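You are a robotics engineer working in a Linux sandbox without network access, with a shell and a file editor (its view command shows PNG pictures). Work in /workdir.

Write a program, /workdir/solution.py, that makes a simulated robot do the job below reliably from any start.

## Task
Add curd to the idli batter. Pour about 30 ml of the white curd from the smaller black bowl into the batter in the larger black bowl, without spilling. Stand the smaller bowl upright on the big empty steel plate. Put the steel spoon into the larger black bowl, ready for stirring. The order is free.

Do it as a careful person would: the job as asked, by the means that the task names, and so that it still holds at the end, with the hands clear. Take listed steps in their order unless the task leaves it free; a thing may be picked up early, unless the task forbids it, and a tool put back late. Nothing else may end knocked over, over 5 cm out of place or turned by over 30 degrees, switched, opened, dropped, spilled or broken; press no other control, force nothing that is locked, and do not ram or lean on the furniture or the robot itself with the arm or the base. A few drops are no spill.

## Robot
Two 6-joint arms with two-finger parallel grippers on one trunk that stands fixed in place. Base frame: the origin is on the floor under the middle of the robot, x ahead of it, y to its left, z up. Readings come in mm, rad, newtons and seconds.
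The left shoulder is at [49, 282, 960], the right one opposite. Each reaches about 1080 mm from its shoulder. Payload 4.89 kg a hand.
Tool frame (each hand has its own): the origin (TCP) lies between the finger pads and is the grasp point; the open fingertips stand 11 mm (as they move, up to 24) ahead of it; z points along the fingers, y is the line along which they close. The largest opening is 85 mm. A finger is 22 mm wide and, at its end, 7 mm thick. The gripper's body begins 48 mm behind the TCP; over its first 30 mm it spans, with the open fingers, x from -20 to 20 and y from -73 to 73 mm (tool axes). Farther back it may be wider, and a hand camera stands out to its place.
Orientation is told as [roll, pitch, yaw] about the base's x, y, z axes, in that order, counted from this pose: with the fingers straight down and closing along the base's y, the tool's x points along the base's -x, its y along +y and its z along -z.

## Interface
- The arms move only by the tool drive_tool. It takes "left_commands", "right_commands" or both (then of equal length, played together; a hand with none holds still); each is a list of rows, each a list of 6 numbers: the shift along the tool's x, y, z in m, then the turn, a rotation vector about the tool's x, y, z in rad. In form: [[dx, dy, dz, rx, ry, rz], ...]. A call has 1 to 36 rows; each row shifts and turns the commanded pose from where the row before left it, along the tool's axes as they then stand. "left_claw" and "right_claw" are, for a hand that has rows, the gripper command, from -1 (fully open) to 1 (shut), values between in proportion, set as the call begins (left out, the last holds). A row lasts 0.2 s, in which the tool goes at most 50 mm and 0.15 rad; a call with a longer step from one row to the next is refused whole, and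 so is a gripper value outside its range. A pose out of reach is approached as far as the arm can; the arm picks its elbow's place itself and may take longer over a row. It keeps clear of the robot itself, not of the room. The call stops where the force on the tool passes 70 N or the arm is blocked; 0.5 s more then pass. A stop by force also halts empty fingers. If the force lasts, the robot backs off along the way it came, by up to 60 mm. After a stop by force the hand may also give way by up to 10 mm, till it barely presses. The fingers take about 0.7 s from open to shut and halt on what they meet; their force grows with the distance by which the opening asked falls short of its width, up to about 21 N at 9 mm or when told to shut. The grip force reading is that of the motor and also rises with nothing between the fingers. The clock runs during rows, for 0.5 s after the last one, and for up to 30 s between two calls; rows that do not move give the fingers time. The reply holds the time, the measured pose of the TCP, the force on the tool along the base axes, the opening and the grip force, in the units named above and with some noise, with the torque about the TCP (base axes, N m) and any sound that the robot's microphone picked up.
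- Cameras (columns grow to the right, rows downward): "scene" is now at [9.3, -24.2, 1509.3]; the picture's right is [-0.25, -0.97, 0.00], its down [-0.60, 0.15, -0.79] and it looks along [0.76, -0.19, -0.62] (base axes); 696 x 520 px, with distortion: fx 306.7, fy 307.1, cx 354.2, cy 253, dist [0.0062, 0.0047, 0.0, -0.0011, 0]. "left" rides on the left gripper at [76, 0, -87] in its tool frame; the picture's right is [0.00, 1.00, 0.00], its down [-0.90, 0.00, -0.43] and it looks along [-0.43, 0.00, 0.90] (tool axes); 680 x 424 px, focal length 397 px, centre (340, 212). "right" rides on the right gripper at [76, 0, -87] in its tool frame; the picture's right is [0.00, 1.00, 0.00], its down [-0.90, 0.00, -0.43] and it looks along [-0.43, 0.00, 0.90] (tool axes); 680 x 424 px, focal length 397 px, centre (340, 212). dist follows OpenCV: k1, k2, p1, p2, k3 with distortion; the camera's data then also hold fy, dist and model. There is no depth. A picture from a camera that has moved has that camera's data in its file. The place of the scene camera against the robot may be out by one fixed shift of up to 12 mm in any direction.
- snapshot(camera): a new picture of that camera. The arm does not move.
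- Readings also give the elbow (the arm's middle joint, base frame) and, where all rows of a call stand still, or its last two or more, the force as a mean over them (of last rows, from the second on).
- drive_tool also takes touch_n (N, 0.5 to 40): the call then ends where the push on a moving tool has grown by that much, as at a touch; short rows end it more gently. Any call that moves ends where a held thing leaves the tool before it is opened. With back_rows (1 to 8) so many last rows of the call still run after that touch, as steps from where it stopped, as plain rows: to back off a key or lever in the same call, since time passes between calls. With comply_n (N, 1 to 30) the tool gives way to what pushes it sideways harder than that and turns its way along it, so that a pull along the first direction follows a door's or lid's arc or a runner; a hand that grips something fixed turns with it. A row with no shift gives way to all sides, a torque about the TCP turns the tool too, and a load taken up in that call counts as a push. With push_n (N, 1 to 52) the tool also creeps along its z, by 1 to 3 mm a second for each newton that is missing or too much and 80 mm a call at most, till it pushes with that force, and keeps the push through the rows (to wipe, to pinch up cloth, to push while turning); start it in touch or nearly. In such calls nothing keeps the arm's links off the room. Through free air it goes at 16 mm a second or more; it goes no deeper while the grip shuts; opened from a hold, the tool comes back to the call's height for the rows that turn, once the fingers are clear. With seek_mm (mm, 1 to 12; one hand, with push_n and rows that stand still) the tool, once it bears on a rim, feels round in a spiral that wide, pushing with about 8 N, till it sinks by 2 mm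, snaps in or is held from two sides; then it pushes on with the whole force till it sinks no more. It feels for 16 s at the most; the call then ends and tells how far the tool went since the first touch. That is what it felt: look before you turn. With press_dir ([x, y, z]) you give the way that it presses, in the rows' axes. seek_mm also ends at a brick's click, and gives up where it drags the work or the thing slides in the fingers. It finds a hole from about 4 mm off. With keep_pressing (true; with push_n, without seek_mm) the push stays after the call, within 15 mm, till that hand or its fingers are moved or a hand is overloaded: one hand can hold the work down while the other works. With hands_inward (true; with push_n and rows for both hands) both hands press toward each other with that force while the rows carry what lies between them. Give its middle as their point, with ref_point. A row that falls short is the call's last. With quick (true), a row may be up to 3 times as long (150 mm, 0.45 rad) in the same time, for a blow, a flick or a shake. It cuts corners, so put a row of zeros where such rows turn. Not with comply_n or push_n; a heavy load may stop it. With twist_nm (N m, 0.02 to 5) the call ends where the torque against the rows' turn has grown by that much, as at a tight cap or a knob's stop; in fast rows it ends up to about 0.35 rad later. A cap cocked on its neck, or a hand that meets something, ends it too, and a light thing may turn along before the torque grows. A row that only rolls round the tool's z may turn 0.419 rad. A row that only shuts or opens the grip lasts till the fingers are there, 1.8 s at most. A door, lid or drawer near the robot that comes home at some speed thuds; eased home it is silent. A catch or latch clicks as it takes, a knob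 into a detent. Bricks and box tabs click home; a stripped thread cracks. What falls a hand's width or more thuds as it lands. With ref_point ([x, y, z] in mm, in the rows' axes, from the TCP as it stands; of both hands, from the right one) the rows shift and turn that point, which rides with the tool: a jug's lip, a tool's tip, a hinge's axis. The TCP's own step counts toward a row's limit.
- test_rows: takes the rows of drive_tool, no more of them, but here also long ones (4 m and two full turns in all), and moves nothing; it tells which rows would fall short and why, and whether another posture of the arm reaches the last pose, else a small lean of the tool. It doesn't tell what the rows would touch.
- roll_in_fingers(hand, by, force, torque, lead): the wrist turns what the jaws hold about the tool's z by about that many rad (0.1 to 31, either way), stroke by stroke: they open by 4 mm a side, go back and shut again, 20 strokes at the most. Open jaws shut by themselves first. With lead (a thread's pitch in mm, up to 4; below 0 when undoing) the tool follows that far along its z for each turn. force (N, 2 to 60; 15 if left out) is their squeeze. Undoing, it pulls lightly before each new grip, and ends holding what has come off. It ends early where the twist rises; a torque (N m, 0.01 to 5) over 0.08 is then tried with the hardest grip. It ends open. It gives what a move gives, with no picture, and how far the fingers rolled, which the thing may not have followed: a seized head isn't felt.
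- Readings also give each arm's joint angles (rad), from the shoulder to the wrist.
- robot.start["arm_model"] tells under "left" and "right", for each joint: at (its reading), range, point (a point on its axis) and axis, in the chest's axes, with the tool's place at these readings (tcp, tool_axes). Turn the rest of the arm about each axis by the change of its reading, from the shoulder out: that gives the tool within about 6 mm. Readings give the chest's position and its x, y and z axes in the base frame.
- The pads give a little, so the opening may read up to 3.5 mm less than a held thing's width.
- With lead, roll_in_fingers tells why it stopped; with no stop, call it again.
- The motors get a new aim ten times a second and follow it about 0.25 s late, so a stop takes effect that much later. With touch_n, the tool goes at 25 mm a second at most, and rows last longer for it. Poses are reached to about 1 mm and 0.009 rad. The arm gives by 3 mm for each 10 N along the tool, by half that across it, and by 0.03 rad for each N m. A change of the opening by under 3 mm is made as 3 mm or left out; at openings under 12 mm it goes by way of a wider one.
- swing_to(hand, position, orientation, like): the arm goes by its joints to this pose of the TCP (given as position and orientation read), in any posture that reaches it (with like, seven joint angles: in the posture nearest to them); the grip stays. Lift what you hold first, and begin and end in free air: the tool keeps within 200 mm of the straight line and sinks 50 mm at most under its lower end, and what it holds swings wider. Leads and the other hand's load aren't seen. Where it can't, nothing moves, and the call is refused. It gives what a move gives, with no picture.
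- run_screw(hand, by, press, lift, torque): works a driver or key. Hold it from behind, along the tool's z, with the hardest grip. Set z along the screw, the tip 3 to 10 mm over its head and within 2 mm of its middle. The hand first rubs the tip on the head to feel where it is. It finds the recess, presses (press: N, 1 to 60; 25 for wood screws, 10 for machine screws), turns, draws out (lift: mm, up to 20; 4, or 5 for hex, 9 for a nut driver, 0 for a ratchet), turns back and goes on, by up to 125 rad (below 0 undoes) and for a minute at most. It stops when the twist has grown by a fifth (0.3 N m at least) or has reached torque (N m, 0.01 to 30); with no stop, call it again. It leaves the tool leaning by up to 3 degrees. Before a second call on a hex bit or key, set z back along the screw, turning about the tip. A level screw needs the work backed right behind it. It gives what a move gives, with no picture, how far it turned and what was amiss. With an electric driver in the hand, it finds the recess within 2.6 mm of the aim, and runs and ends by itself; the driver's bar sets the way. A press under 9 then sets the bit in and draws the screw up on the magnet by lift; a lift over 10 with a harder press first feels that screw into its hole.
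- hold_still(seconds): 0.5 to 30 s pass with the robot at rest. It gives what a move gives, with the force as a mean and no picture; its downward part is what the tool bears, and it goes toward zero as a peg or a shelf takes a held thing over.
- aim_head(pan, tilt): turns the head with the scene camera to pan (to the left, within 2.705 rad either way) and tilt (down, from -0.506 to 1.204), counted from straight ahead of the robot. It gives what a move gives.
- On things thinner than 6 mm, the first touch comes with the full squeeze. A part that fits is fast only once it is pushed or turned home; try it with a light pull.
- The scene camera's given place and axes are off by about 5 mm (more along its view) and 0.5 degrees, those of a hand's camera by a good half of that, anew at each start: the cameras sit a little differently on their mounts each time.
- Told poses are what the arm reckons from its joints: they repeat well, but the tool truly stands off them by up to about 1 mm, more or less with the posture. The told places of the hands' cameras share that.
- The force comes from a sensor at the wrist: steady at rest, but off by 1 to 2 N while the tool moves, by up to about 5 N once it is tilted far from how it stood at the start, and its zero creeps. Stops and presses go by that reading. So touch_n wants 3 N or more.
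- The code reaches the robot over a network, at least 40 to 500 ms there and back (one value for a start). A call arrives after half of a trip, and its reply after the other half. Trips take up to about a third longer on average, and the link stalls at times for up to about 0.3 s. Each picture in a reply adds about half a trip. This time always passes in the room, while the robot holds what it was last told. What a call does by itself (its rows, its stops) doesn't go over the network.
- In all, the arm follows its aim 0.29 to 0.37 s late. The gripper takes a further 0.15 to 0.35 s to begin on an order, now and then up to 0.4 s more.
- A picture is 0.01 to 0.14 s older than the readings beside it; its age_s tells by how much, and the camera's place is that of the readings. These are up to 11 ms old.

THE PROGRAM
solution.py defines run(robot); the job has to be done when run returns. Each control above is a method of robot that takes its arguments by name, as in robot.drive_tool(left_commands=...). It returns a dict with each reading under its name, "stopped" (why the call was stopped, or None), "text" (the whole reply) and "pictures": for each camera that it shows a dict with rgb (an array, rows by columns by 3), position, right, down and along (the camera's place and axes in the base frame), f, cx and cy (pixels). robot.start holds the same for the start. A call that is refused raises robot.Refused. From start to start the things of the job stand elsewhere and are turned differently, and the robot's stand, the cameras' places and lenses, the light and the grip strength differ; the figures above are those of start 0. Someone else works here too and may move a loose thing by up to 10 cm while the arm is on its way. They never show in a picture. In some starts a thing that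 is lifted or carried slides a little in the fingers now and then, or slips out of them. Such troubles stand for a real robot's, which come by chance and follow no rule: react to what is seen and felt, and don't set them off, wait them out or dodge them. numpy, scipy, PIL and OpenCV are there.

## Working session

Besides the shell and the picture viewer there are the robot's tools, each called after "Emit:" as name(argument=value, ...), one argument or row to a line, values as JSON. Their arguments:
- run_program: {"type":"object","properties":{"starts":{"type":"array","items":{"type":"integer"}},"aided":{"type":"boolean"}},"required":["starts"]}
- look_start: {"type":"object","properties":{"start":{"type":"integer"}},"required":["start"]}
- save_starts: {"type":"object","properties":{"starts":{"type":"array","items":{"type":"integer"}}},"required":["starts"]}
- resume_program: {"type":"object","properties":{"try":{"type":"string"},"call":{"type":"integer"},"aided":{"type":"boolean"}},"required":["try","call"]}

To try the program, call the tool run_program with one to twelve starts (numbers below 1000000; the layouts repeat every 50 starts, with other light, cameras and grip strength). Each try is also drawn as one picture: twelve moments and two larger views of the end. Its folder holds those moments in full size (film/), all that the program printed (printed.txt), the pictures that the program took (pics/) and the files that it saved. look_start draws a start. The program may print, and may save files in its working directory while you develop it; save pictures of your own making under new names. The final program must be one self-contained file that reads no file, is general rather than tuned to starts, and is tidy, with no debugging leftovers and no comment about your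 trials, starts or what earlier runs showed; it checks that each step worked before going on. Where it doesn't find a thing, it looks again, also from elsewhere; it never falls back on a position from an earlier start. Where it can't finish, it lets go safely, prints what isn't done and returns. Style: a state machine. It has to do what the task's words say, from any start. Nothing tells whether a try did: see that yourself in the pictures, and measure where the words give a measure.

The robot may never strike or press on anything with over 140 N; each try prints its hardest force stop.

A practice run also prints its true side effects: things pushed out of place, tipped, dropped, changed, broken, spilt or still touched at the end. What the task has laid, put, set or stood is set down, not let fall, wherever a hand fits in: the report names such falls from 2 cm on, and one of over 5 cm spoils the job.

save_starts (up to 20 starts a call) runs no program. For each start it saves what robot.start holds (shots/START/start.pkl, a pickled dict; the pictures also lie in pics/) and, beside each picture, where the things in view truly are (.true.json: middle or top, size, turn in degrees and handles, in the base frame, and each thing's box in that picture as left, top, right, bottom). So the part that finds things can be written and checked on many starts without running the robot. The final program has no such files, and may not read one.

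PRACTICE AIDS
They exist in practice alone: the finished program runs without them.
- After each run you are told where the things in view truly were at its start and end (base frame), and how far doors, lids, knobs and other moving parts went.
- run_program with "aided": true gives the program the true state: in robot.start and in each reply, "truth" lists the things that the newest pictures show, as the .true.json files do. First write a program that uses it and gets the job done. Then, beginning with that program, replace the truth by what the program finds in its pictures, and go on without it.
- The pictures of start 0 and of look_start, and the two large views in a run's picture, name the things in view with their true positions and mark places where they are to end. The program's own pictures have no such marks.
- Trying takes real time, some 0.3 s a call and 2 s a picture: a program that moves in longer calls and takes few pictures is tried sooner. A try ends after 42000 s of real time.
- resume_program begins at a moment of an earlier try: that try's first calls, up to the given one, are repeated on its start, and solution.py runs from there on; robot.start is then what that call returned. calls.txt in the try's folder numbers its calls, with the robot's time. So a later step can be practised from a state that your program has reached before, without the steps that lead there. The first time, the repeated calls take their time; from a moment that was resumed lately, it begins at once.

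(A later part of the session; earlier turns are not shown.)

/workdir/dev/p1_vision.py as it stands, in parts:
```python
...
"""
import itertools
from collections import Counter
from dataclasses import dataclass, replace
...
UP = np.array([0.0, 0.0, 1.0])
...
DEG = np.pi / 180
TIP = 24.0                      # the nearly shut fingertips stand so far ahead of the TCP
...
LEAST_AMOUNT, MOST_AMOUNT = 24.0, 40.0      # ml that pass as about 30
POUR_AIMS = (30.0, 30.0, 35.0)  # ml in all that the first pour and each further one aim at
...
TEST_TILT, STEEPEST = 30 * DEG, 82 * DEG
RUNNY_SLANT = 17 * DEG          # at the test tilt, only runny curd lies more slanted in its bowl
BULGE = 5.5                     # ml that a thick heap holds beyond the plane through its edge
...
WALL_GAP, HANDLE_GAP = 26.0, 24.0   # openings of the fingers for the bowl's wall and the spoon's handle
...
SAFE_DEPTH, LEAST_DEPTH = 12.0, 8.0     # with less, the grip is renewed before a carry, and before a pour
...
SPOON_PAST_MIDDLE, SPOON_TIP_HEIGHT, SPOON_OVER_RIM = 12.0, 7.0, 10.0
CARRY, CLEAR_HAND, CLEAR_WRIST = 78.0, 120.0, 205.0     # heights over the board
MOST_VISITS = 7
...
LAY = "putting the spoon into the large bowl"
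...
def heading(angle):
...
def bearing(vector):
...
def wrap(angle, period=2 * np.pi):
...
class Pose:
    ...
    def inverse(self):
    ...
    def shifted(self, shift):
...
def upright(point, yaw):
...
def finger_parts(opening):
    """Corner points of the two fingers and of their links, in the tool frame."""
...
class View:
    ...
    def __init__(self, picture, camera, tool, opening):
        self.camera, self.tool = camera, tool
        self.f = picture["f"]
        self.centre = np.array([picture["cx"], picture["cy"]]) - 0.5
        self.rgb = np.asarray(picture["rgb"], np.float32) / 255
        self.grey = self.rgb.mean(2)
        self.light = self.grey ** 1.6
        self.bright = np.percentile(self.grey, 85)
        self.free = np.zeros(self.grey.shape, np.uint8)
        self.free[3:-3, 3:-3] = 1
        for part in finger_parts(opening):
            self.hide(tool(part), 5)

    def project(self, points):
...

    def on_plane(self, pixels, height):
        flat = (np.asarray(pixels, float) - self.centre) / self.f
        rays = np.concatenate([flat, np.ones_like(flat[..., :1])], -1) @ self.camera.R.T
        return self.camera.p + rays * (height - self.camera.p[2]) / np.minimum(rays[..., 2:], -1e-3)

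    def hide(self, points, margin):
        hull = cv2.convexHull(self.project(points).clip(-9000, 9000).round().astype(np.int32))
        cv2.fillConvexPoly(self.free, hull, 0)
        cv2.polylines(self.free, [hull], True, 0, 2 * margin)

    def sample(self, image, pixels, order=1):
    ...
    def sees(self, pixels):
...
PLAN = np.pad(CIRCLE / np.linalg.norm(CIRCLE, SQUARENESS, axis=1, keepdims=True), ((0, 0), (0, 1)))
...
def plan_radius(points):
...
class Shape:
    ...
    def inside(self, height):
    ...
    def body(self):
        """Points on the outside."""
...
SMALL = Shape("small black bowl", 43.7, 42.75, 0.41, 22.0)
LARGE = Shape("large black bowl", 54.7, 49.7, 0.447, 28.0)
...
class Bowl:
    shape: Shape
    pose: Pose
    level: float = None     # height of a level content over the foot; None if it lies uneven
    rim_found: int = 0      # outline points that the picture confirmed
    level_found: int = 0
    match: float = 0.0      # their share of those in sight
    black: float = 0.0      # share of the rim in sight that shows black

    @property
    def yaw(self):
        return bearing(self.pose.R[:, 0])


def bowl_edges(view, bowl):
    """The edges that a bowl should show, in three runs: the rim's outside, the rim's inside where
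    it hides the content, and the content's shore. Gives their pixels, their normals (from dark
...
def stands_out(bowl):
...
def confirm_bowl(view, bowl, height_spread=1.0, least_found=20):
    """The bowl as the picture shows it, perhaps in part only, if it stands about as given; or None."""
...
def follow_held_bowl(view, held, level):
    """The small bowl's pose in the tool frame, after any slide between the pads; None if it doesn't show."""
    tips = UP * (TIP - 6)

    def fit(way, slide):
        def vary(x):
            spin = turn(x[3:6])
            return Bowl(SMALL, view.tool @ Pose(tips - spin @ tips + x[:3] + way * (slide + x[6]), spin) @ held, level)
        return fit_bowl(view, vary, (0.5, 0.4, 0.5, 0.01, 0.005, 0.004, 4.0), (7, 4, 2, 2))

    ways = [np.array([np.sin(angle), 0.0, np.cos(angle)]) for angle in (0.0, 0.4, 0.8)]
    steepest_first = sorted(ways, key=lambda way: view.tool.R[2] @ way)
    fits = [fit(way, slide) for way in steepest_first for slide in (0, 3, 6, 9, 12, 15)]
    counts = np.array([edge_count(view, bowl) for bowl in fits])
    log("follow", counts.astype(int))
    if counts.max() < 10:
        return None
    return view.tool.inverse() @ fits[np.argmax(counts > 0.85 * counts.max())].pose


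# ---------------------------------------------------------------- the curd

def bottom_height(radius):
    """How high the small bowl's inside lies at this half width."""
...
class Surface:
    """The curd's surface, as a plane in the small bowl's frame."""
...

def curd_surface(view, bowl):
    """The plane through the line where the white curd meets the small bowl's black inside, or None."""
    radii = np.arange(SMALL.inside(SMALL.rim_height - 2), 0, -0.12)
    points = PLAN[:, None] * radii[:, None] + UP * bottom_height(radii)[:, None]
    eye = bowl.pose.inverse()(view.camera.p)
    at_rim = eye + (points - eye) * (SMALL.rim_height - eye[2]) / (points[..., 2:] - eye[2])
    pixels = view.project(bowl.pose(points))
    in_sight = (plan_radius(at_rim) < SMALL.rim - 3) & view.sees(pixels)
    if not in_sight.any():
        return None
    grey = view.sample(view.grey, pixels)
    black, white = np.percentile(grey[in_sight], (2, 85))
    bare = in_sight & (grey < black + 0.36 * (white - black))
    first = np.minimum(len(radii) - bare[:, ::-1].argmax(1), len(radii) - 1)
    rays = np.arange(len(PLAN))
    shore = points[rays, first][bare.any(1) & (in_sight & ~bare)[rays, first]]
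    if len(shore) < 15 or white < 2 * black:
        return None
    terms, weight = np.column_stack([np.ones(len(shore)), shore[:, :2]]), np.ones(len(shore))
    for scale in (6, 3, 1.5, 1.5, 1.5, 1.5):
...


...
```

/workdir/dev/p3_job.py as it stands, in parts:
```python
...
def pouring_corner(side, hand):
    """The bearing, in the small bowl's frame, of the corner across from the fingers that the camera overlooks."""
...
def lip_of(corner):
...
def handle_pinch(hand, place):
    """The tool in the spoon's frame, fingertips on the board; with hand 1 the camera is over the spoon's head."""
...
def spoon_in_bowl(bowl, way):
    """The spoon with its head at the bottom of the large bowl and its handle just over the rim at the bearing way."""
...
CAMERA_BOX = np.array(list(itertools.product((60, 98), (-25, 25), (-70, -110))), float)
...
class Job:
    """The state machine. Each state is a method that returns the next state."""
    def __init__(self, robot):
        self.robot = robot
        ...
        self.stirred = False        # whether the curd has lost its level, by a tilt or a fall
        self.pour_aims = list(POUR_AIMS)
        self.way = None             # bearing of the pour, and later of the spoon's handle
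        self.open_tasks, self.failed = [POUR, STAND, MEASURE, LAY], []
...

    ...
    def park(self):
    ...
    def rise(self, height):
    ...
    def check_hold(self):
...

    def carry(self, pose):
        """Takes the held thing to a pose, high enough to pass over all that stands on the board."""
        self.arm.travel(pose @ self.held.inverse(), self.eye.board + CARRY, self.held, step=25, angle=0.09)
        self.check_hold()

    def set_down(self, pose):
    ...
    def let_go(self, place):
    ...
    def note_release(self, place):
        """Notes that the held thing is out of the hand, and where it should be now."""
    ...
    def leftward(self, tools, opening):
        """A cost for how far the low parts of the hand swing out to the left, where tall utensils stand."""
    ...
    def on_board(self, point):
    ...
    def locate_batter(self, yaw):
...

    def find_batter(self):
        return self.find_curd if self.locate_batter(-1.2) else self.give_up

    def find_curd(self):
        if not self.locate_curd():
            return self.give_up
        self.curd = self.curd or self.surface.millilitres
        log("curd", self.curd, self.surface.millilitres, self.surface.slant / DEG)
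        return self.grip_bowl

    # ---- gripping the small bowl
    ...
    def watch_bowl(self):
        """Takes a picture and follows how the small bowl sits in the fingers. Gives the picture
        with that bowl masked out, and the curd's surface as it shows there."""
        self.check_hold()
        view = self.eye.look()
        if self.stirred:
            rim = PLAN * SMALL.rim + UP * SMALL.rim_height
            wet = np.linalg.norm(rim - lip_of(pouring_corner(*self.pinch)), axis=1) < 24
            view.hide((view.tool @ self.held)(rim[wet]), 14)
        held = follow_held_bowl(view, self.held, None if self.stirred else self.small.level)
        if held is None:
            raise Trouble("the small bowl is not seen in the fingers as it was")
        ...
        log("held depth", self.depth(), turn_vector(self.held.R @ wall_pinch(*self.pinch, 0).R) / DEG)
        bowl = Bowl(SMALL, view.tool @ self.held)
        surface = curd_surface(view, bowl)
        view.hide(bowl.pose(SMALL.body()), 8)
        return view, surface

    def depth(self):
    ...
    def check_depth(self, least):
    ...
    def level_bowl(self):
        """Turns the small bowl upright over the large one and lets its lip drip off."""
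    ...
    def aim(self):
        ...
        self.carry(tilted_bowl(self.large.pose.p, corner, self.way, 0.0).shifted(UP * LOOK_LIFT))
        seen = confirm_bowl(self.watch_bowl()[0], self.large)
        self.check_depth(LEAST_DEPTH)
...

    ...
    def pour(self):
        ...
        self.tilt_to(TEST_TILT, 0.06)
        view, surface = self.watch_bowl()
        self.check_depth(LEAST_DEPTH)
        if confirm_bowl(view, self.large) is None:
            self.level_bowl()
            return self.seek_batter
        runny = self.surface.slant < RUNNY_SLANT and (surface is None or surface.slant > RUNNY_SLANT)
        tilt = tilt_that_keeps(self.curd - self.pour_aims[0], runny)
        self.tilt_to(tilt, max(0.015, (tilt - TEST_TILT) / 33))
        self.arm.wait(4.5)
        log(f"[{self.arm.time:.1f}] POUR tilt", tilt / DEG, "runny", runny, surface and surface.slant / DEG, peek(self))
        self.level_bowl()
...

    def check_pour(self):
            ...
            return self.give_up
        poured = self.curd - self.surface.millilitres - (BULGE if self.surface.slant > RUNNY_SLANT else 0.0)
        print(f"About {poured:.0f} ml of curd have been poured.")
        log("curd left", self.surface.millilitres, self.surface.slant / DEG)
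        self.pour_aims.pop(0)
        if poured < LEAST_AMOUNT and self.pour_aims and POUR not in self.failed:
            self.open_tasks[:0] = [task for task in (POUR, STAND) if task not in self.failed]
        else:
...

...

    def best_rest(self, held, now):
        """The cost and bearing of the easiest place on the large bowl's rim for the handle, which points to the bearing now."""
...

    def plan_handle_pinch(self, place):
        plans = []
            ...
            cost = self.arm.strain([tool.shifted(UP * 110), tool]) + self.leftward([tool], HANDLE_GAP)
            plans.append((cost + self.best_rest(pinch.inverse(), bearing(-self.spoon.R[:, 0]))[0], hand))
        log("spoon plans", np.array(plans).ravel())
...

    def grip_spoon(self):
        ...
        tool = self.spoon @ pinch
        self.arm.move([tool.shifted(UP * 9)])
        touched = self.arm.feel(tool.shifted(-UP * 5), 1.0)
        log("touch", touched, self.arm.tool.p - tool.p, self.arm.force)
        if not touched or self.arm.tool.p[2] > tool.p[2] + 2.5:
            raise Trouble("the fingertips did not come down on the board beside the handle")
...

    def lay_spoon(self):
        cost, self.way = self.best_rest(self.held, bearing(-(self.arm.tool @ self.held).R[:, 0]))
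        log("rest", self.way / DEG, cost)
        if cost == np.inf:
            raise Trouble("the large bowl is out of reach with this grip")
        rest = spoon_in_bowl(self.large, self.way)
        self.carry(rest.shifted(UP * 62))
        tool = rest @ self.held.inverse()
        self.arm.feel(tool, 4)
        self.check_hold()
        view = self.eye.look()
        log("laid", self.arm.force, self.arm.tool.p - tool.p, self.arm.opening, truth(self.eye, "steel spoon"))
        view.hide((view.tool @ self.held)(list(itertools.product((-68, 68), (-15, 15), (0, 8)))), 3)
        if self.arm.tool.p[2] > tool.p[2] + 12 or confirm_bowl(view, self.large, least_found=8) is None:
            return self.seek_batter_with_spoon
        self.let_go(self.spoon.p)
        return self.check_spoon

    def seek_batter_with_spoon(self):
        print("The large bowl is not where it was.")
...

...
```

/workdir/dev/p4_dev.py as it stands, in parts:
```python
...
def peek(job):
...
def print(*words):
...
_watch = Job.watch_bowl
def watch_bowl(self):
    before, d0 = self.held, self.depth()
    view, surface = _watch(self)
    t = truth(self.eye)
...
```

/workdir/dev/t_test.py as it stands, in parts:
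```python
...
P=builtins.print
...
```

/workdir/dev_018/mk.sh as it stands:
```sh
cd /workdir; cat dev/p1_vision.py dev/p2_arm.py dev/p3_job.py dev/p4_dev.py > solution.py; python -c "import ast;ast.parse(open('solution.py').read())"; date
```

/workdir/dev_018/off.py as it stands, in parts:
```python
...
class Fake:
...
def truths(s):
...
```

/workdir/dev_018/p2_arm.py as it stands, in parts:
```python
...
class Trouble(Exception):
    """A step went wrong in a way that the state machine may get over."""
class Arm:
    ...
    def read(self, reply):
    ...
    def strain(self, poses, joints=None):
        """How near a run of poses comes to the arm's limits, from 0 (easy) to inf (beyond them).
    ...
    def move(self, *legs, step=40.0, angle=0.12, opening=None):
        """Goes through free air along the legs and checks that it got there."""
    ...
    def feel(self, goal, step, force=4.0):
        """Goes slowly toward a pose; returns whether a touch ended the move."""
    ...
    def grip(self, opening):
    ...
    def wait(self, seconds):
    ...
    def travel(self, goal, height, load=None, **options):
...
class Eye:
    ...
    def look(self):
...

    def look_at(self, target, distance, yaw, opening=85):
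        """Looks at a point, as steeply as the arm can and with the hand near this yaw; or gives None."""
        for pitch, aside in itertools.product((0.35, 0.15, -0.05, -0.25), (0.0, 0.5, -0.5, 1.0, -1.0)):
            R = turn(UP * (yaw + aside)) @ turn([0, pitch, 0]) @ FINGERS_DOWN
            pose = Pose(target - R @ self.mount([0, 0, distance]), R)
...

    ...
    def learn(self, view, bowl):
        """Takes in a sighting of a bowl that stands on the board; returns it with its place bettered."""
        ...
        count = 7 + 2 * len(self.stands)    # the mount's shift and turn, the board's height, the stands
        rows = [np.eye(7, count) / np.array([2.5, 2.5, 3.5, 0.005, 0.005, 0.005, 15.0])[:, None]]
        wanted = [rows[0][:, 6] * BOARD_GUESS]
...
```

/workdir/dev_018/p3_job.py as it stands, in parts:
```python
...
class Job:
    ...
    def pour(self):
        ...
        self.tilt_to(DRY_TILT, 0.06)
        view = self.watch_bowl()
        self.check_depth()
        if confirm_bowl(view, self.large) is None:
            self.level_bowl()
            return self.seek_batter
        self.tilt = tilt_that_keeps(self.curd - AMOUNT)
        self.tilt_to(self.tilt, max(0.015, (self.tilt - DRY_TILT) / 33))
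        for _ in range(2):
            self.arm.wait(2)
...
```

```bash
cd /workdir; rm -rf dev_020; cp -r dev dev_020; cat > /tmp/edit1.py <<'EOF'
import re
def sub(path, old, new, count=1):
    s=open(path).read()
    assert s.count(old)>=1, (path, old)
    assert count!=1 or s.count(old)==1, (path, old, s.count(old))
    open(path,'w').write(s.replace(old,new))
V,A,J,D='dev/p1_vision.py','dev/p2_arm.py','dev/p3_job.py','dev/p4_dev.py'
sub(V,"import itertools\n","import copy\nimport itertools\n")
sub(V,'''        for part in finger_parts(opening):
            self.hide(tool(part), 5)
''','''        for part in finger_parts(opening):
            self.free = self.without(tool(part), 5).free
''')
sub(V,'''    def hide(self, points, margin):
        hull = cv2.convexHull(self.project(points).clip(-9000, 9000).round().astype(np.int32))
        cv2.fillConvexPoly(self.free, hull, 0)
        cv2.polylines(self.free, [hull], True, 0, 2 * margin)
''','''    def without(self, points, margin):
        """This view with the hull of some points hidden, and a margin of so many px around it."""
        view = copy.copy(self)
        view.free = self.free.copy()
        hull = cv2.convexHull(self.project(points).clip(-9000, 9000).round().astype(np.int32))
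        cv2.fillConvexPoly(view.free, hull, 0)
        cv2.polylines(view.free, [hull], True, 0, 2 * margin)
        return view
''')
sub(V,'''    def on_plane(self, pixels, height):
        flat = (np.asarray(pixels, float) - self.centre) / self.f
        rays = np.concatenate([flat, np.ones_like(flat[..., :1])], -1) @ self.camera.R.T
        return self.camera.p + rays * (height - self.camera.p[2]) / np.minimum(rays[..., 2:], -1e-3)

''','')
s=open(V).read()
a=s.index('def curd_surface(view, bowl):'); b=s.index('    terms, weight = np.column_stack')
s=s[:a]+'''def inner_wall(view, bowl):
    """Points on the small bowl's inside, in its frame, along rays from the rim to the middle.
    Also gives which of them are in sight, and which of those show black rather than curd."""
    radii = np.arange(SMALL.inside(SMALL.rim_height - 2), 0, -0.12)
    points = PLAN[:, None] * radii[:, None] + UP * bottom_height(radii)[:, None]
    eye = bowl.pose.inverse()(view.camera.p)
    at_rim = eye + (points - eye) * (SMALL.rim_height - eye[2]) / (points[..., 2:] - eye[2])
    pixels = view.project(bowl.pose(points))
    in_sight = (plan_radius(at_rim) < SMALL.rim - 3) & view.sees(pixels)
    grey = view.sample(view.grey, pixels)
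    black, white = np.percentile(grey[in_sight], (2, 85)) if in_sight.any() else (0.0, 0.0)
    return points, in_sight, in_sight & (grey < min(black + 0.36 * (white - black), 0.65 * white))


def has_run(view, bowl, level, corner):
    """Whether curd of this level has run far up the tilted bowl's wall toward a corner."""
    points, in_sight, bare = inner_wall(view, bowl)
    slants = np.arctan2(points[..., 2] - level, points @ heading(corner))
    band = in_sight & (abs(slants - RUNNY_SLANT) < 4 * DEG)
    log("band", band.sum(), bare[band].sum())
    return bare[band].sum() <= 0.6 * band.sum()


def curd_surface(view, bowl):
    """The plane through the line where the white curd meets the small bowl's black inside, or None."""
    points, in_sight, bare = inner_wall(view, bowl)
    first = np.minimum(bare.shape[1] - bare[:, ::-1].argmax(1), bare.shape[1] - 1)
    rays = np.arange(len(PLAN))
    shore = points[rays, first][bare.any(1) & (in_sight & ~bare)[rays, first]]
    if len(shore) < 15:
        return None
'''+s[b:]
open(V,'w').write(s)
sub(V,"RUNNY_SLANT = 17 * DEG ","RUNNY_SLANT = 16 * DEG ")
sub(V,"CARRY, CLEAR_HAND, CLEAR_WRIST = 78.0, 120.0, 205.0     # heights over the board","CARRY, SPOON_CARRY, CLEAR_HAND, CLEAR_WRIST = 78.0, 64.0, 120.0, 205.0      # heights over the board")

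sub(A,'''    def look_at(self, target, distance, yaw, opening=85):
        """Looks at a point, as steeply as the arm can and with the hand near this yaw; or gives None."""
        for pitch, aside in itertools.product((0.35, 0.15, -0.05, -0.25), (0.0, 0.5, -0.5, 1.0, -1.0)):
''','''    def look_at(self, target, distance, yaw, opening=85, slanted=False):
        """Looks at a point, as steeply as the arm can unless slanted, and with the hand near this yaw; or gives None."""
        pitches = sorted((-0.25, -0.05, 0.15, 0.35), reverse=not slanted)
        for pitch, aside in itertools.product(pitches, (0.0, 0.5, -0.5, 1.0, -1.0)):
''')
sub(A,"[2.5, 2.5, 3.5, 0.005","[2.5, 2.5, 4.5, 0.005")

sub(J,'''    def find_batter(self):
        return self.find_curd if self.locate_batter(-1.2) else self.give_up
''','''    def find_batter(self):
        """Finds the large bowl, and looks at it from the side too, which tells the board's height."""
        if not self.locate_batter(-1.2):
            return self.give_up
        view = self.eye.look_at(self.large.pose.p + UP * 30, 240, 0.2, slanted=True)
        seen = view and confirm_bowl(view, self.large, 6.0)
        if seen and stands_out(seen):
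            self.large = self.eye.learn(view, seen)
        return self.find_curd
''')
sub(J,'''        """Takes a picture and follows how the small bowl sits in the fingers. Gives the picture
        with that bowl masked out, and the curd's surface as it shows there."""
        self.check_hold()
        view = self.eye.look()
        if self.stirred:
            rim = PLAN * SMALL.rim + UP * SMALL.rim_height
            wet = np.linalg.norm(rim - lip_of(pouring_corner(*self.pinch)), axis=1) < 24
            view.hide((view.tool @ self.held)(rim[wet]), 14)
        held = follow_held_bowl(view, self.held, None if self.stirred else self.small.level)
''','''        """Takes a picture, follows in it how the small bowl sits in the fingers, and gives it."""
        self.check_hold()
        view = self.eye.look()
        if self.stirred:
            rim = PLAN * SMALL.rim + UP * SMALL.rim_height
            wet = np.linalg.norm(rim - lip_of(pouring_corner(*self.pinch)), axis=1) < 24
            held = follow_held_bowl(view.without((view.tool @ self.held)(rim[wet]), 14), self.held, None)
        else:
            held = follow_held_bowl(view, self.held, self.small.level)
''')
sub(J,'''        bowl = Bowl(SMALL, view.tool @ self.held)
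        surface = curd_surface(view, bowl)
        view.hide(bowl.pose(SMALL.body()), 8)
        return view, surface
''','''        return view

    def past_bowl(self, view):
        return view.without((view.tool @ self.held)(SMALL.body()), 8)
''')
sub(J,"self.watch_bowl()[0]","self.past_bowl(self.watch_bowl())",0)
sub(J,'''        view, surface = self.watch_bowl()
        self.check_depth(LEAST_DEPTH)
        if confirm_bowl(view, self.large) is None:
            self.level_bowl()
            return self.seek_batter
        runny = self.surface.slant < RUNNY_SLANT and (surface is None or surface.slant > RUNNY_SLANT)
''','''        view = self.watch_bowl()
        self.check_depth(LEAST_DEPTH)
        if confirm_bowl(self.past_bowl(view), self.large) is None:
            self.level_bowl()
            return self.seek_batter
        runny = not self.surface.heaped and has_run(view, Bowl(SMALL, view.tool @ self.held),
                                                    self.surface.middle, pouring_corner(*self.pinch))
''')
sub(J,'"runny", runny, surface and surface.slant / DEG, peek(self))','"runny", runny, 0, peek(self))')
sub(J,"(BULGE if self.surface.slant > RUNNY_SLANT else 0.0)","(BULGE if self.surface.heaped else 0.0)")
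sub(V,'''    @property
    def millilitres(self):
        grid''','''    @property
    def heaped(self):
        return self.slant > RUNNY_SLANT

    @property
    def millilitres(self):
        grid''')
sub(D,"view, surface = _watch(self)","view = _watch(self)")
sub(D,"    return view, surface\n","    return view\n")

# the spoon
sub(J,'''    def carry(self, pose):
        """Takes the held thing to a pose, high enough to pass over all that stands on the board."""
        self.arm.travel(pose @ self.held.inverse(), self.eye.board + CARRY, self.held, step=25, angle=0.09)
''','''    def carry(self, pose):
        """Takes the held thing to a pose, high enough to pass over all that stands on the board."""
        height, angle = (CARRY, 0.09) if self.pinch else (SPOON_CARRY, 0.14)
        self.arm.travel(pose @ self.held.inverse(), self.eye.board + height, self.held, step=25, angle=angle)
''')
s=open(J).read()
a=s.index('    def best_rest(self, held, now):'); b=s.index('    def plan_handle_pinch')
s=s[:a]+'''    def laying_poses(self, held, way):
        """The spoon lying level just over the large bowl's rim, and then dipped in, turned about the fingertips."""
        rest = spoon_in_bowl(self.large, way)
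        tips = held.inverse()(UP * TIP)
        over = upright(self.on_board(rest(tips)) + UP * SPOON_CARRY + heading(way) * tips[0], way + np.pi)
        return over, rest

    def best_rest(self, held):
        """The cost and bearing of the best place on the large bowl's rim for the handle. The robot's
        side is favoured, where the board is open."""
        costs = []
        for way in self.large.yaw + np.arange(0, 360, 45) * DEG:
            tools = [pose @ held.inverse() for pose in self.laying_poses(held, way)]
            low_camera = max(0.0, self.eye.board + 65 - tools[1](CAMERA_BOX)[:, 2].min()) / 15
            costs.append((self.arm.strain(tools) + self.leftward(tools, HANDLE_GAP) + low_camera + abs(wrap(way - np.pi)), way))
        return min(costs)

'''+s[b:]
s=s.replace("self.best_rest(pinch.inverse(), bearing(-self.spoon.R[:, 0]))[0]","self.best_rest(pinch.inverse())[0]")
a=s.index('    def lay_spoon(self):'); b=s.index('    def seek_batter_with_spoon')
s=s[:a]+'''    def lay_spoon(self):
        cost, self.way = self.best_rest(self.held)
        log("rest", self.way / DEG, cost)
        if cost == np.inf:
            raise Trouble("the large bowl is out of reach with this grip")
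        self.carry(self.laying_poses(self.held, self.way)[0])
        view = self.eye.look()
        spoon = (view.tool @ self.held)(list(itertools.product((-68, 68), (-15, 15), (0, 8))))
        seen = confirm_bowl(view.without(spoon, 3), self.large, least_found=12)
        if seen is None:
            return self.seek_batter_with_spoon
        self.large = replace(self.large, pose=upright(self.on_board(seen.pose.p), self.large.yaw))
        self.arm.move([spoon_in_bowl(self.large, self.way) @ self.held.inverse()], step=6, angle=0.1)
        self.check_hold()
        log("laid", self.arm.force, self.arm.opening)
        self.let_go(self.large.pose.p)
        return self.check_spoon

'''+s[b:]
open(J,'w').write(s)
sub(J,'''        self.arm.move([tool.shifted(UP * 9)])
        touched = self.arm.feel(tool.shifted(-UP * 5), 1.0)
''','''        self.arm.move([tool.shifted(UP * 10)])
        touched = self.arm.feel(tool.shifted(-UP * 9), 1.0)
''')
sub(J,"self.arm.tool.p[2] > tool.p[2] + 2.5:","self.arm.tool.p[2] > tool.p[2] + 7:")
EOF
python /tmp/edit1.py && sh dev/mk.sh && grep -n "on_plane\|\.hide(" solution.py; cat > dev/t_test3.py <<'EOF'
exec(open('dev/t_test.py').read())
log=lambda *w: P(*w,end=' ')
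for c in cases:
    P(c['run'],c['n'],c['pour'],c['curd'],end=' ')
    v=c['view']; lv=np.arange(15,35,.1); level=np.interp(c['curd'],[Surface(l,np.zeros(2)).millilitres for l in lv],lv)
    P(has_run(v,Bowl(SMALL,v.tool@c['held']),level,pouring_corner(*c['pinch'])))
EOF
python dev/t_test3.py; cat dev/t_left.py
```

```text
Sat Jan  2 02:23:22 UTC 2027
019_start11 0 ('71.81', 'False', '6.57') 77.28 band 500 497 False
019_start12 0 ('57.81', 'False', '9.23') 90.89 band 331 331 False
019_start12 1 ('61.87', 'False', '31.11') 90.89 band 332 31 True
019_start13 0 ('63.71', 'False', '7.53') 84.38 band 421 411 False
019_start14 0 ('68.33', 'False', '10.2') 80.33 band 475 463 False
019_start7 0 ('40.83', 'True', '25.26') 93.58 band 297 0 True
019_start8 0 ('40.86', 'True', '25.58') 93.46 band 299 1 True
020_start15 0 ('57.63', 'False', '9.76') 94.64 band 290 284 False
020_start16 0 ('67.02', 'False', '8.64') 82.8 band 442 433 False
020_start17 0 ('69.82', 'False', '8.47') 79.81 band 477 474 False
020_start18 0 ('42.99', 'True', '26.05') 82.45 band 441 3 True
020_start19 0 ('38.68', 'True', '26.87') 93.03 band 302 289 False
020_start19 1 ('38.68', 'True', '33.04') 93.03 band 302 204 False
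020_start19 2 ('40.6', 'True', '22.07') 93.03 band 302 289 False
020_start2 0 ('46.27', 'True', '27.42') 74.96 band 524 8 True
020_start5 0 ('57.81', 'False', '9.85') 94.32 band 282 274 False
020_start60 0 ('63.56', 'False', '10.08') 86.59 band 384 382 False
exec(open('dev/off.py').read())
def shore_points(view,bowl):
    hs=np.arange(41,2.5,-0.25)
    rad=np.concatenate([SMALL.inside(hs),np.arange(SMALL.inside(2.5),0,-0.15)]); hs=np.concatenate([hs,np.full(len(rad)-len(hs),2.5)])
    pts=PLAN[:,None,:]*rad[None,:,None]+UP*hs[None,:,None]
    eye=bowl.pose.inverse()(view.camera.p)
    thru=eye+(pts-eye)*((SMALL.rim_height-eye[2])/(pts[...,2:]-eye[2]))
    px=view.project(bowl.pose(pts))
    vis=(plan_radius(thru)<SMALL.rim-1.6)&view.sees(px)
    g=view.sample(view.grey,px)
    return pts,px,vis,g,hs
def volume(surface):
    t=np.arange(-44,44.1,1.0); x,y=np.meshgrid(t,t); P=np.stack([x,y,0*x],-1)
    floor=np.maximum(WALL,(plan_radius(P)-SMALL.inside(0))/SMALL.slope)
    return np.clip(np.minimum(surface(x,y),44)-floor,0,None).sum()/1000
out=[]
for arg in sys.argv[1:]:
    run,n=arg.split(':'); v=load_view(f'runs/{run}/pics/{int(n):03d}_left.png',85)
    mid=v.on_plane(v.centre,868+25); mid[2]=868
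    b=find_bowl(v,SMALL,mid,90,even=False)
    if b is None:
        cands=[fit_standing_bowl(v,Bowl(SMALL,upright(mid+(dx,dy,0),yaw),None),(12,7,4,2,2)) for yaw in (0,.39,.79,1.18) for dx in (-5,5) for dy in (-5,5)]
        b=max(cands,key=lambda b:b.rim_found)
    pts,px,vis,g,hs=shore_points(v,b)
    white=np.percentile(g[vis],85); dark=np.percentile(g[vis],10)
    isw=(g>dark+0.33*(white-dark))
    im=(v.rgb[:,:,::-1]**0.8*255).astype(np.uint8).copy(); c=v.project(b.pose(UP*30)); S=3
    half=int(62*v.f/np.linalg.norm(b.pose.p+UP*30-v.camera.p)); S=200/half
    M=np.array([[S,0,200-S*c[0]],[0,S,200-S*c[1]]]); im=cv2.warpAffine(im,M,(400,400),flags=cv2.INTER_CUBIC)
    dot=lambda q,col: cv2.circle(im,tuple(int(round(a)) for a in M@[*q,1]),1,col,-1)
    for q in bowl_edges(v,b)[0][:120]: dot(q,(0,255,0))
    sh=[]
    for k in range(120):
        dark=np.nonzero(~isw[k]&vis[k])[0]
        if len(dark)==0: 
            continue
        j=dark[-1]+1
        if j<len(hs) and vis[k,j]: sh.append(pts[k,j]); dot(px[k,j],(0,0,255))
    sh=np.array(sh); A=np.c_[np.ones(len(sh)),sh[:,:2]]; w=np.ones(len(sh))
    for it in range(8):
        x=np.linalg.lstsq(A*w[:,None],sh[:,2]*w,rcond=None)[0]; r=sh[:,2]-A@x; w=1/np.sqrt(1+(r/1.5)**2)
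    for p in sh: dot(v.project(b.pose([p[0],p[1],x@[1,p[0],p[1]]])),(255,100,0))
    print(arg,'rim',b.rim_found,'z %.1f'%b.pose.p[2],'n',len(sh),'h0 %.1f slope %.1f deg rms %.1f'%(x[0],np.degrees(np.arctan(np.hypot(*x[1:]))),np.median(abs(r))),'ml %.1f'%volume(lambda X,Y:x[0]+x[1]*X+x[2]*Y))
    cv2.putText(im,arg,(5,20),0,.6,(255,255,0),2); out.append(im)
while len(out)%4: out.append(out[0]*0)
cv2.imwrite('m.png',np.vstack([np.hstack(out[k:k+4]) for k in range(0,len(out),4)]))
```

```bash
cd /workdir; cat > /tmp/sub.py <<'EOF'
def sub(path, old, new, count=1):
    s=open(path).read()
    assert s.count(old)>=1, (path, old)
    assert count!=1 or s.count(old)==1, (path, old, s.count(old))
    open(path,'w').write(s.replace(old,new))
V,A,J,D='dev/p1_vision.py','dev/p2_arm.py','dev/p3_job.py','dev/p4_dev.py'
EOF
cat > /tmp/e.py <<'EOF'
exec(open('/tmp/sub.py').read())
sub(J,'''        runny = not self.surface.heaped and has_run(view, Bowl(SMALL, view.tool @ self.held),
                                                    self.surface.middle, pouring_corner(*self.pinch))
''','''        bowl, corner = Bowl(SMALL, view.tool @ self.held), pouring_corner(*self.pinch)
        runny = not (self.thick or self.surface.heaped) and has_run(view, bowl, self.surface.middle, corner)
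''')
sub(J,'''        self.pour_aims.pop(0)
''','''        self.pour_aims.pop(0)
        self.thick = self.thick or poured < LEAST_AMOUNT / 2
''')
sub(J,'''        self.pour_aims = list(POUR_AIMS)
''','''        self.thick = False          # whether a pour has shown that the curd hardly runs
        self.pour_aims = list(POUR_AIMS)
''')
EOF
python /tmp/e.py; cat > dev/p5_stage.py <<'EOF'
def run(robot):
    job = Job(robot)
    job.open_tasks = [LAY]
    job.park(); job.find_batter()
    x = robot.start["left_position"][0]
    backs = [0, 25, 40, 52, 65, 78]
    back = backs[int(abs(sum(robot.start["left_position"])) * 10) % 6]
    lay = job.lay_spoon
    todo = [25, 45, 62, 78][::-1]
    def lay_spoon():
        if not todo:
            return lay()
        back = todo.pop(0)
        cost, job.way = job.best_rest(job.held)
        over = job.laying_poses(job.held, job.way)[0]
        job.carry(over.shifted(heading(job.way) * back))
        job.arm.grip(20); job.arm.wait(1)
        job.note_release(over.p)
        job.rise(CLEAR_HAND + 30)
        view = job.eye.look_at(job.large.pose.p + heading(job.way) * 45 + UP * 55, 230, 0.6)
        t = next((t for t in job.eye.truth if t["name"] == "steel spoon"), None)
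        print("DROP", back, "way", round(job.way / DEG), t and (np.round(np.array(t["centre"]) - job.large.pose.p), t.get("yaw"), t["tilt"], t["foot_top_z"]))
        job.visits.clear()
        return job.next_task if t and t["tilt"] < 5 and t["centre"][2] < 880 else None
    job.lay_spoon = lay_spoon
    job.run()
EOF
sh dev/mk.sh; cat dev/p5_stage.py >> solution.py
```

```text
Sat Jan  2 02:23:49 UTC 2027
```

Emit:
run_program(
  starts=[15,18,19],
  aided=true,
)

```text
start 15: the program ran to its end; ended at 80 s after 28 calls; force stops 0; side effects: steel spoon was let fall 5 cm into its place; picture: runs/021_start15/film.png
truly, at the start (base frame, mm): small black bowl middle [961.0, 209.0, 890.0], turned 7.0 degrees; large black bowl middle [815.0, 213.0, 894.0], turned 180.0 degrees; large steel plate middle [675.0, -140.0, 880.0], turned -90.0 degrees; steel spoon middle [657.0, 270.0, 872.0], turned -42.0 degrees; long spoon middle [693.0, 414.0, 880.0], turned -142.0 degrees; drink stirrer middle [698.0, 419.0, 884.0], turned 179.0 degrees; long spoon middle [693.0, 468.0, 880.0], turned 152.0 degrees; long spoon middle [698.0, 444.0, 870.0], turned -163.0 degrees; long spoon middle [692.0, 498.0, 880.0], turned 164.0 degrees; long spoon middle [741.0, 419.0, 875.0], turned -21.0 degrees; drink stirrer middle [752.0, 468.0, 898.0], turned 11.0 degrees; long spoon middle [702.0, 483.0, 861.0], turned -161.0 degrees; long spoon middle [742.0, 448.0, 874.0], turned -29.0 degrees; long spoon middle [747.0, 506.0, 880.0], turned 28.0 degrees; cutlery caddy middle [720.0, 478.0, 834.0], turned -90.0 degrees; small spoon middle [697.0, 530.0, 823.0], turned -179.0 degrees
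truly, at the end (base frame, mm): small black bowl middle [961.0, 209.0, 890.0], turned 7.0 degrees; large black bowl middle [815.0, 213.0, 894.0], turned 180.0 degrees; large steel plate middle [675.0, -140.0, 880.0], turned -90.0 degrees; steel spoon middle [734.0, 105.0, 870.0], turned 23.0 degrees; red bowl middle [775.0, 67.0, 888.0], turned -90.0 degrees; clay bowl middle [962.0, 79.0, 897.0], turned -90.0 degrees; long spoon middle [741.0, 419.0, 875.0], turned -21.0 degrees; green chilli middle [813.0, -26.0, 882.0], turned -5.0 degrees; green chilli middle [826.0, -35.0, 890.0], turned -85.0 degrees; green chilli middle [805.0, -36.0, 891.0], turned 83.0 degrees; long spoon middle [693.0, 414.0, 880.0], turned -142.0 degrees; yellow dish middle [812.0, -39.0, 881.0], turned -90.0 degrees; green chilli middle [802.0, -38.0, 876.0], turned 93.0 degrees; green chilli middle [811.0, -38.0, 876.0], turned 90.0 degrees; green chilli middle [822.0, -39.0, 876.0], turned 90.0 degrees; drink stirrer middle [698.0, 419.0, 884.0], turned 179.0 degrees
park: the right hand did not get where it should (it fell short)
DROP 78 way 225 (array([ -81., -107.,    2.]), 23.0, 169, [861.0, 880.0])
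Not done: putting the spoon into the large bowl.

start 18: the program ran to its end; ended at 130 s after 65 calls; force stops 0; side effects: none; picture: runs/021_start18/film.png
truly, at the start (base frame, mm): small black bowl middle [835.0, 183.0, 890.0], turned -86.0 degrees; large black bowl middle [714.0, 167.0, 894.0], turned -175.0 degrees; large steel plate middle [575.0, -240.0, 880.0], turned -90.0 degrees; steel spoon middle [539.0, 11.0, 872.0], turned -166.0 degrees; long spoon middle [593.0, 314.0, 880.0], turned -142.0 degrees; long spoon middle [593.0, 368.0, 880.0], turned 152.0 degrees; drink stirrer middle [598.0, 319.0, 884.0], turned 179.0 degrees; long spoon middle [592.0, 398.0, 880.0], turned 164.0 degrees; long spoon middle [598.0, 344.0, 870.0], turned -163.0 degrees; drink stirrer middle [652.0, 368.0, 898.0], turned 11.0 degrees; long spoon middle [602.0, 383.0, 861.0], turned -161.0 degrees; long spoon middle [641.0, 319.0, 875.0], turned -21.0 degrees; long spoon middle [642.0, 348.0, 874.0], turned -29.0 degrees; long spoon middle [647.0, 406.0, 880.0], turned 28.0 degrees; small spoon middle [597.0, 430.0, 823.0], turned -179.0 degrees; cutlery caddy middle [620.0, 378.0, 834.0], turned -90.0 degrees
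truly, at the end (base frame, mm): small black bowl middle [835.0, 183.0, 890.0], turned -86.0 degrees; large black bowl middle [714.0, 167.0, 894.0], turned -175.0 degrees; large steel plate middle [575.0, -240.0, 880.0], turned -90.0 degrees; steel spoon middle [636.0, 164.0, 904.0], turned 5.0 degrees; long spoon middle [641.0, 319.0, 875.0], turned -21.0 degrees; long spoon middle [593.0, 314.0, 880.0], turned -142.0 degrees; long spoon middle [642.0, 348.0, 874.0], turned -29.0 degrees; drink stirrer middle [598.0, 319.0, 884.0], turned 179.0 degrees; drink stirrer middle [652.0, 368.0, 898.0], turned 11.0 degrees; long spoon middle [598.0, 344.0, 870.0], turned -163.0 degrees; long spoon middle [593.0, 368.0, 880.0], turned 152.0 degrees; red bowl middle [675.0, -33.0, 888.0], turned -90.0 degrees; long spoon middle [647.0, 406.0, 880.0], turned 28.0 degrees; long spoon middle [602.0, 383.0, 861.0], turned -161.0 degrees; long spoon middle [592.0, 398.0, 880.0], turned 164.0 degrees; clay bowl middle [862.0, -21.0, 897.0], turned -90.0 degrees
park: the right hand did not get where it should (it fell short)
DROP 78 way 185 (array([-135.,  -17.,    4.]), 1.0, 0, [868.0, 875.0])
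DROP 62 way 184 (array([-134.,  -17.,    4.]), 2.0, 3, [867.0, 876.0])
DROP 45 way 184 (array([-78.,  -3.,  36.]), 5.0, 29, [867.0, 941.0])
Not done: putting the spoon into the large bowl.

start 19: the program ran to its end; ended at 61 s after 27 calls; force stops 0; side effects: none; picture: runs/021_start19/film.png
truly, at the start (base frame, mm): small black bowl middle [913.0, 162.0, 890.0], turned 91.0 degrees; large black bowl middle [790.0, 122.0, 894.0], turned -93.0 degrees; large steel plate middle [625.0, -190.0, 880.0], turned -90.0 degrees; steel spoon middle [607.0, 115.0, 872.0], turned -14.0 degrees; long spoon middle [643.0, 364.0, 880.0], turned -142.0 degrees; drink stirrer middle [648.0, 369.0, 884.0], turned 179.0 degrees; green chilli middle [755.0, -86.0, 891.0], turned 83.0 degrees; long spoon middle [643.0, 418.0, 880.0], turned 152.0 degrees; green chilli middle [762.0, -98.0, 884.0], turned 176.0 degrees; green chilli middle [752.0, -88.0, 876.0], turned 93.0 degrees; long spoon middle [648.0, 394.0, 870.0], turned -163.0 degrees; green chilli middle [763.0, -76.0, 882.0], turned -5.0 degrees; yellow dish middle [762.0, -89.0, 881.0], turned -90.0 degrees; green chilli middle [761.0, -88.0, 876.0], turned 90.0 degrees; green chilli middle [776.0, -85.0, 890.0], turned -85.0 degrees; long spoon middle [642.0, 448.0, 880.0], turned 164.0 degrees
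truly, at the end (base frame, mm): small black bowl middle [913.0, 162.0, 890.0], turned 91.0 degrees; large black bowl middle [790.0, 122.0, 894.0], turned -93.0 degrees; large steel plate middle [625.0, -190.0, 880.0], turned -90.0 degrees; steel spoon middle [693.0, 44.0, 909.0], turned 34.0 degrees; red bowl middle [725.0, 17.0, 888.0], turned -90.0 degrees; clay bowl middle [912.0, 29.0, 897.0], turned -90.0 degrees; green chilli middle [763.0, -76.0, 882.0], turned -5.0 degrees; green chilli middle [776.0, -85.0, 890.0], turned -85.0 degrees; green chilli middle [755.0, -86.0, 891.0], turned 83.0 degrees; yellow dish middle [762.0, -89.0, 881.0], turned -90.0 degrees; green chilli middle [772.0, -89.0, 876.0], turned 90.0 degrees; green chilli middle [761.0, -88.0, 876.0], turned 90.0 degrees; green chilli middle [752.0, -88.0, 876.0], turned 93.0 degrees; green chilli middle [762.0, -98.0, 884.0], turned 176.0 degrees; long spoon middle [691.0, 369.0, 875.0], turned -21.0 degrees; oil bowl middle [917.0, -131.0, 900.0], turned 82.0 degrees
park: the right hand did not get where it should (it fell short)
DROP 78 way 222 (array([-97., -78.,  42.]), 34.0, 8, [903.0, 915.0])
Not done: putting the spoon into the large bowl.
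```

```bash
cd /workdir; grep -h "^learn\|^rest\|plans\|^touch" runs/021_*/log.txt | cut -c1-90 | head -50; cat > dev/t_rest.py <<'EOF'
exec(open('dev/off.py').read())
import builtins,os
P=builtins.print; log=lambda *w:None
for s in range(20):
    T=truths(s); job=Job(Fake(s)); job.eye.board=868
    L=T['large black bowl']; job.large=Bowl(LARGE,upright([*L['centre'][:2],868],0.),33)
    sp=T['steel spoon']
    P(s,L['centre'][:2],'spoon',sp['centre'][:2],sp['yaw'],end=' ')
    for hand in (1,-1):
        held=handle_pinch(hand,-14).inverse(); P('| hand',hand,end=' ')
        for way in np.array([135,157,180,202,225])*DEG:
            tools=[p@held.inverse() for p in job.laying_poses(held,way)]
            P('%.1f/%.1f'%(job.arm.strain(tools),job.leftward(tools,24)+max(0.0, 868 + 65 - tools[1](CAMERA_BOX)[:, 2].min()) / 15),end=' ')
    P()
EOF
python dev/t_rest.py
```

```text
learn large [809.23 215.23 874.75] level 32.9 110 120 0.94
learn large [814.66 212.26 872.97] level 33.15 116 120 0.98
learn large [814.94 212.31 867.61] level 33.19 86 86 0.98
learn large [814.95 212.28 867.7 ] level 33.17 119 120 0.97
spoon plans [ 3.02  1.    3.18 -1.  ]
touch True [ 0.29 -0.38  0.3 ] [-0.4 -0.2  0.8]
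learn large [714.32 165.11 861.45] level 32.82 107 98 0.92
learn large [714.59 167.97 861.58] level 33.13 118 120 0.97
learn large [715.05 167.68 866.2 ] level 33.18 87 85 1.0
learn large [714.44 167.11 867.56] level 33.17 102 120 0.97
spoon plans [ 1.75  1.    0.08 -1.  ]
touch True [0.02 0.51 0.74] [-0.1  0.   1.2]
learn large [714.13 167.3  867.56] level 33.17 101 120 0.94
spoon plans [ 2.63  1.    0.08 -1.  ]
touch True [0.32 0.56 0.54] [-0.4 -0.3  0.9]
learn large [714.26 167.02 867.56] level 33.15 101 120 0.95
spoon plans [ 2.53  1.    0.08 -1.  ]
touch True [-0.66 -0.71  0.54] [0.1 0.2 0.5]
learn large [789.7  123.31 863.44] level 33.04 97 120 0.93
learn large [790.45 122.48 862.59] level 33.27 112 120 0.96
learn large [789.8  122.78 865.62] level 33.28 75 81 1.0
learn large [789.63 122.14 866.97] level 33.25 116 120 0.95
spoon plans [  inf  1.    0.92 -1.  ]
touch True [0.71 0.43 0.63] [-0.1 -0.2  0.6]
0 [791.0, 132.0] spoon [639.0, 140.0] -91.0 | hand 1 inf/0.8 inf/0.4 inf/0.0 0.7/0.1 0.0/0.8 | hand -1 inf/1.6 inf/0.6 inf/0.0 0.7/0.0 0.0/0.2 
1 [768.0, 157.0] spoon [609.0, 135.0] 79.0 | hand 1 0.5/0.8 inf/0.4 inf/0.0 0.6/0.1 0.0/0.8 | hand -1 0.2/1.6 0.7/0.6 0.7/0.0 0.0/0.0 0.0/0.2 
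2 [704.0, 252.0] spoon [520.0, 165.0] 14.0 | hand 1 0.3/0.8 0.9/0.4 inf/0.0 0.8/0.1 0.1/0.8 | hand -1 0.0/1.6 0.0/0.6 0.0/0.0 0.0/0.0 0.0/0.2 
3 [688.0, 183.0] spoon [559.0, 23.0] -88.0 | hand 1 0.5/0.8 inf/0.4 inf/0.0 0.6/0.1 0.0/0.8 | hand -1 0.0/1.6 0.0/0.6 0.0/0.0 0.0/0.0 0.0/0.2 
4 [738.0, 247.0] spoon [608.0, 240.0] -73.0 | hand 1 0.3/0.8 0.9/0.4 inf/0.0 0.8/0.1 0.1/0.8 | hand -1 0.0/1.6 0.0/0.6 0.0/0.0 0.0/0.0 0.0/0.2 
5 [733.0, 165.0] spoon [597.0, 236.0] -144.0 | hand 1 0.5/0.8 inf/0.4 inf/0.0 0.6/0.1 0.0/0.8 | hand -1 0.0/1.6 0.0/0.6 0.0/0.0 0.0/0.0 0.0/0.2 
6 [762.0, 147.0] spoon [613.0, 21.0] 87.0 | hand 1 0.5/0.8 inf/0.4 inf/0.0 0.5/0.1 0.0/0.8 | hand -1 0.2/1.6 0.6/0.6 0.6/0.0 0.0/0.0 0.0/0.2 
7 [730.0, 161.0] spoon [568.0, 96.0] -160.0 | hand 1 0.5/0.8 inf/0.4 inf/0.0 0.6/0.1 0.0/0.8 | hand -1 0.0/1.6 0.0/0.6 0.0/0.0 0.0/0.0 0.0/0.2 
8 [694.0, 197.0] spoon [548.0, 256.0] -61.0 | hand 1 0.4/0.8 inf/0.4 inf/0.0 0.7/0.1 0.0/0.8 | hand -1 0.0/1.6 0.0/0.6 0.0/0.0 0.0/0.0 0.0/0.2 
9 [792.0, 249.0] spoon [610.0, 277.0] -95.0 | hand 1 0.2/0.8 0.9/0.4 inf/0.0 0.8/0.1 0.1/0.8 | hand -1 0.0/1.6 0.5/0.6 0.7/0.0 0.1/0.0 0.0/0.2 
10 [696.0, 160.0] spoon [565.0, 263.0] 7.0 | hand 1 0.5/0.8 inf/0.4 inf/0.0 0.6/0.1 0.0/0.8 | hand -1 0.0/1.6 0.0/0.6 0.0/0.0 0.0/0.0 0.0/0.2 
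11 [598.0, 120.0] spoon [644.0, 237.0] 171.0 | hand 1 0.7/0.8 inf/0.4 inf/0.0 0.4/0.1 0.0/0.8 | hand -1 0.0/1.6 0.0/0.6 0.0/0.0 0.0/0.0 0.0/0.2 
12 [781.0, 153.0] spoon [648.0, 168.0] -119.0 | hand 1 0.5/0.8 inf/0.4 inf/0.0 0.6/0.1 0.0/0.8 | hand -1 0.5/1.6 inf/0.6 inf/0.0 0.3/0.0 0.0/0.2 
13 [794.0, 205.0] spoon [614.0, 181.0] 48.0 | hand 1 0.3/0.8 inf/0.4 inf/0.0 0.7/0.1 0.0/0.8 | hand -1 0.3/1.6 inf/0.6 inf/0.0 0.3/0.0 0.0/0.2 
14 [674.0, 206.0] spoon [530.0, 225.0] -55.0 | hand 1 0.4/0.8 inf/0.4 inf/0.0 0.7/0.1 0.0/0.8 | hand -1 0.0/1.6 0.0/0.6 0.0/0.0 0.0/0.0 0.0/0.2 
15 [815.0, 213.0] spoon [657.0, 270.0] -42.0 | hand 1 0.8/0.8 inf/0.4 inf/0.0 0.9/0.1 0.0/0.8 | hand -1 0.8/1.6 inf/0.6 inf/0.0 0.9/0.0 0.0/0.2 
16 [790.0, 72.0] spoon [682.0, 147.0] -99.0 | hand 1 inf/0.8 inf/0.4 inf/0.0 inf/0.1 0.0/0.8 | hand -1 inf/1.6 inf/0.6 inf/0.0 inf/0.0 0.0/0.2 
17 [700.0, 231.0] spoon [512.0, 144.0] -114.0 | hand 1 0.3/0.8 1.0/0.4 inf/0.0 0.7/0.1 0.0/0.8 | hand -1 0.0/1.6 0.0/0.6 0.0/0.0 0.0/0.0 0.0/0.2 
18 [714.0, 167.0] spoon [539.0, 11.0] -166.0 | hand 1 0.5/0.8 inf/0.4 inf/0.0 0.6/0.1 0.0/0.8 | hand -1 0.0/1.6 0.0/0.6 0.0/0.0 0.0/0.0 0.0/0.2 
19 [790.0, 122.0] spoon [607.0, 115.0] -14.0 | hand 1 inf/0.8 inf/0.4 inf/0.0 0.7/0.1 0.0/0.8 | hand -1 inf/1.6 inf/0.6 inf/0.0 0.7/0.0 0.0/0.2 
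```

```bash
cd /workdir; python dev/mont.py 3 0.75 $(ls runs/021_start15/pics/*_left.png | tail -1) $(ls runs/021_start18/pics/*_left.png | tail -1) $(ls runs/021_start19/pics/*_left.png | tail -1) runs/021_start1{5,8,9}/pics/00{7,8}_left.png 2>&1 | tail -1; ls runs/021_start18/pics/*_left.png | head -8
```

```text
FileNotFoundError: [Errno 2] No such file or directory: 'runs/021_start15/pics/007_left.png'
runs/021_start18/pics/000_left.png
runs/021_start18/pics/004_left.png
runs/021_start18/pics/006_left.png
runs/021_start18/pics/009_left.png
runs/021_start18/pics/013_left.png
runs/021_start18/pics/015_left.png
runs/021_start18/pics/018_left.png
runs/021_start18/pics/022_left.png
```

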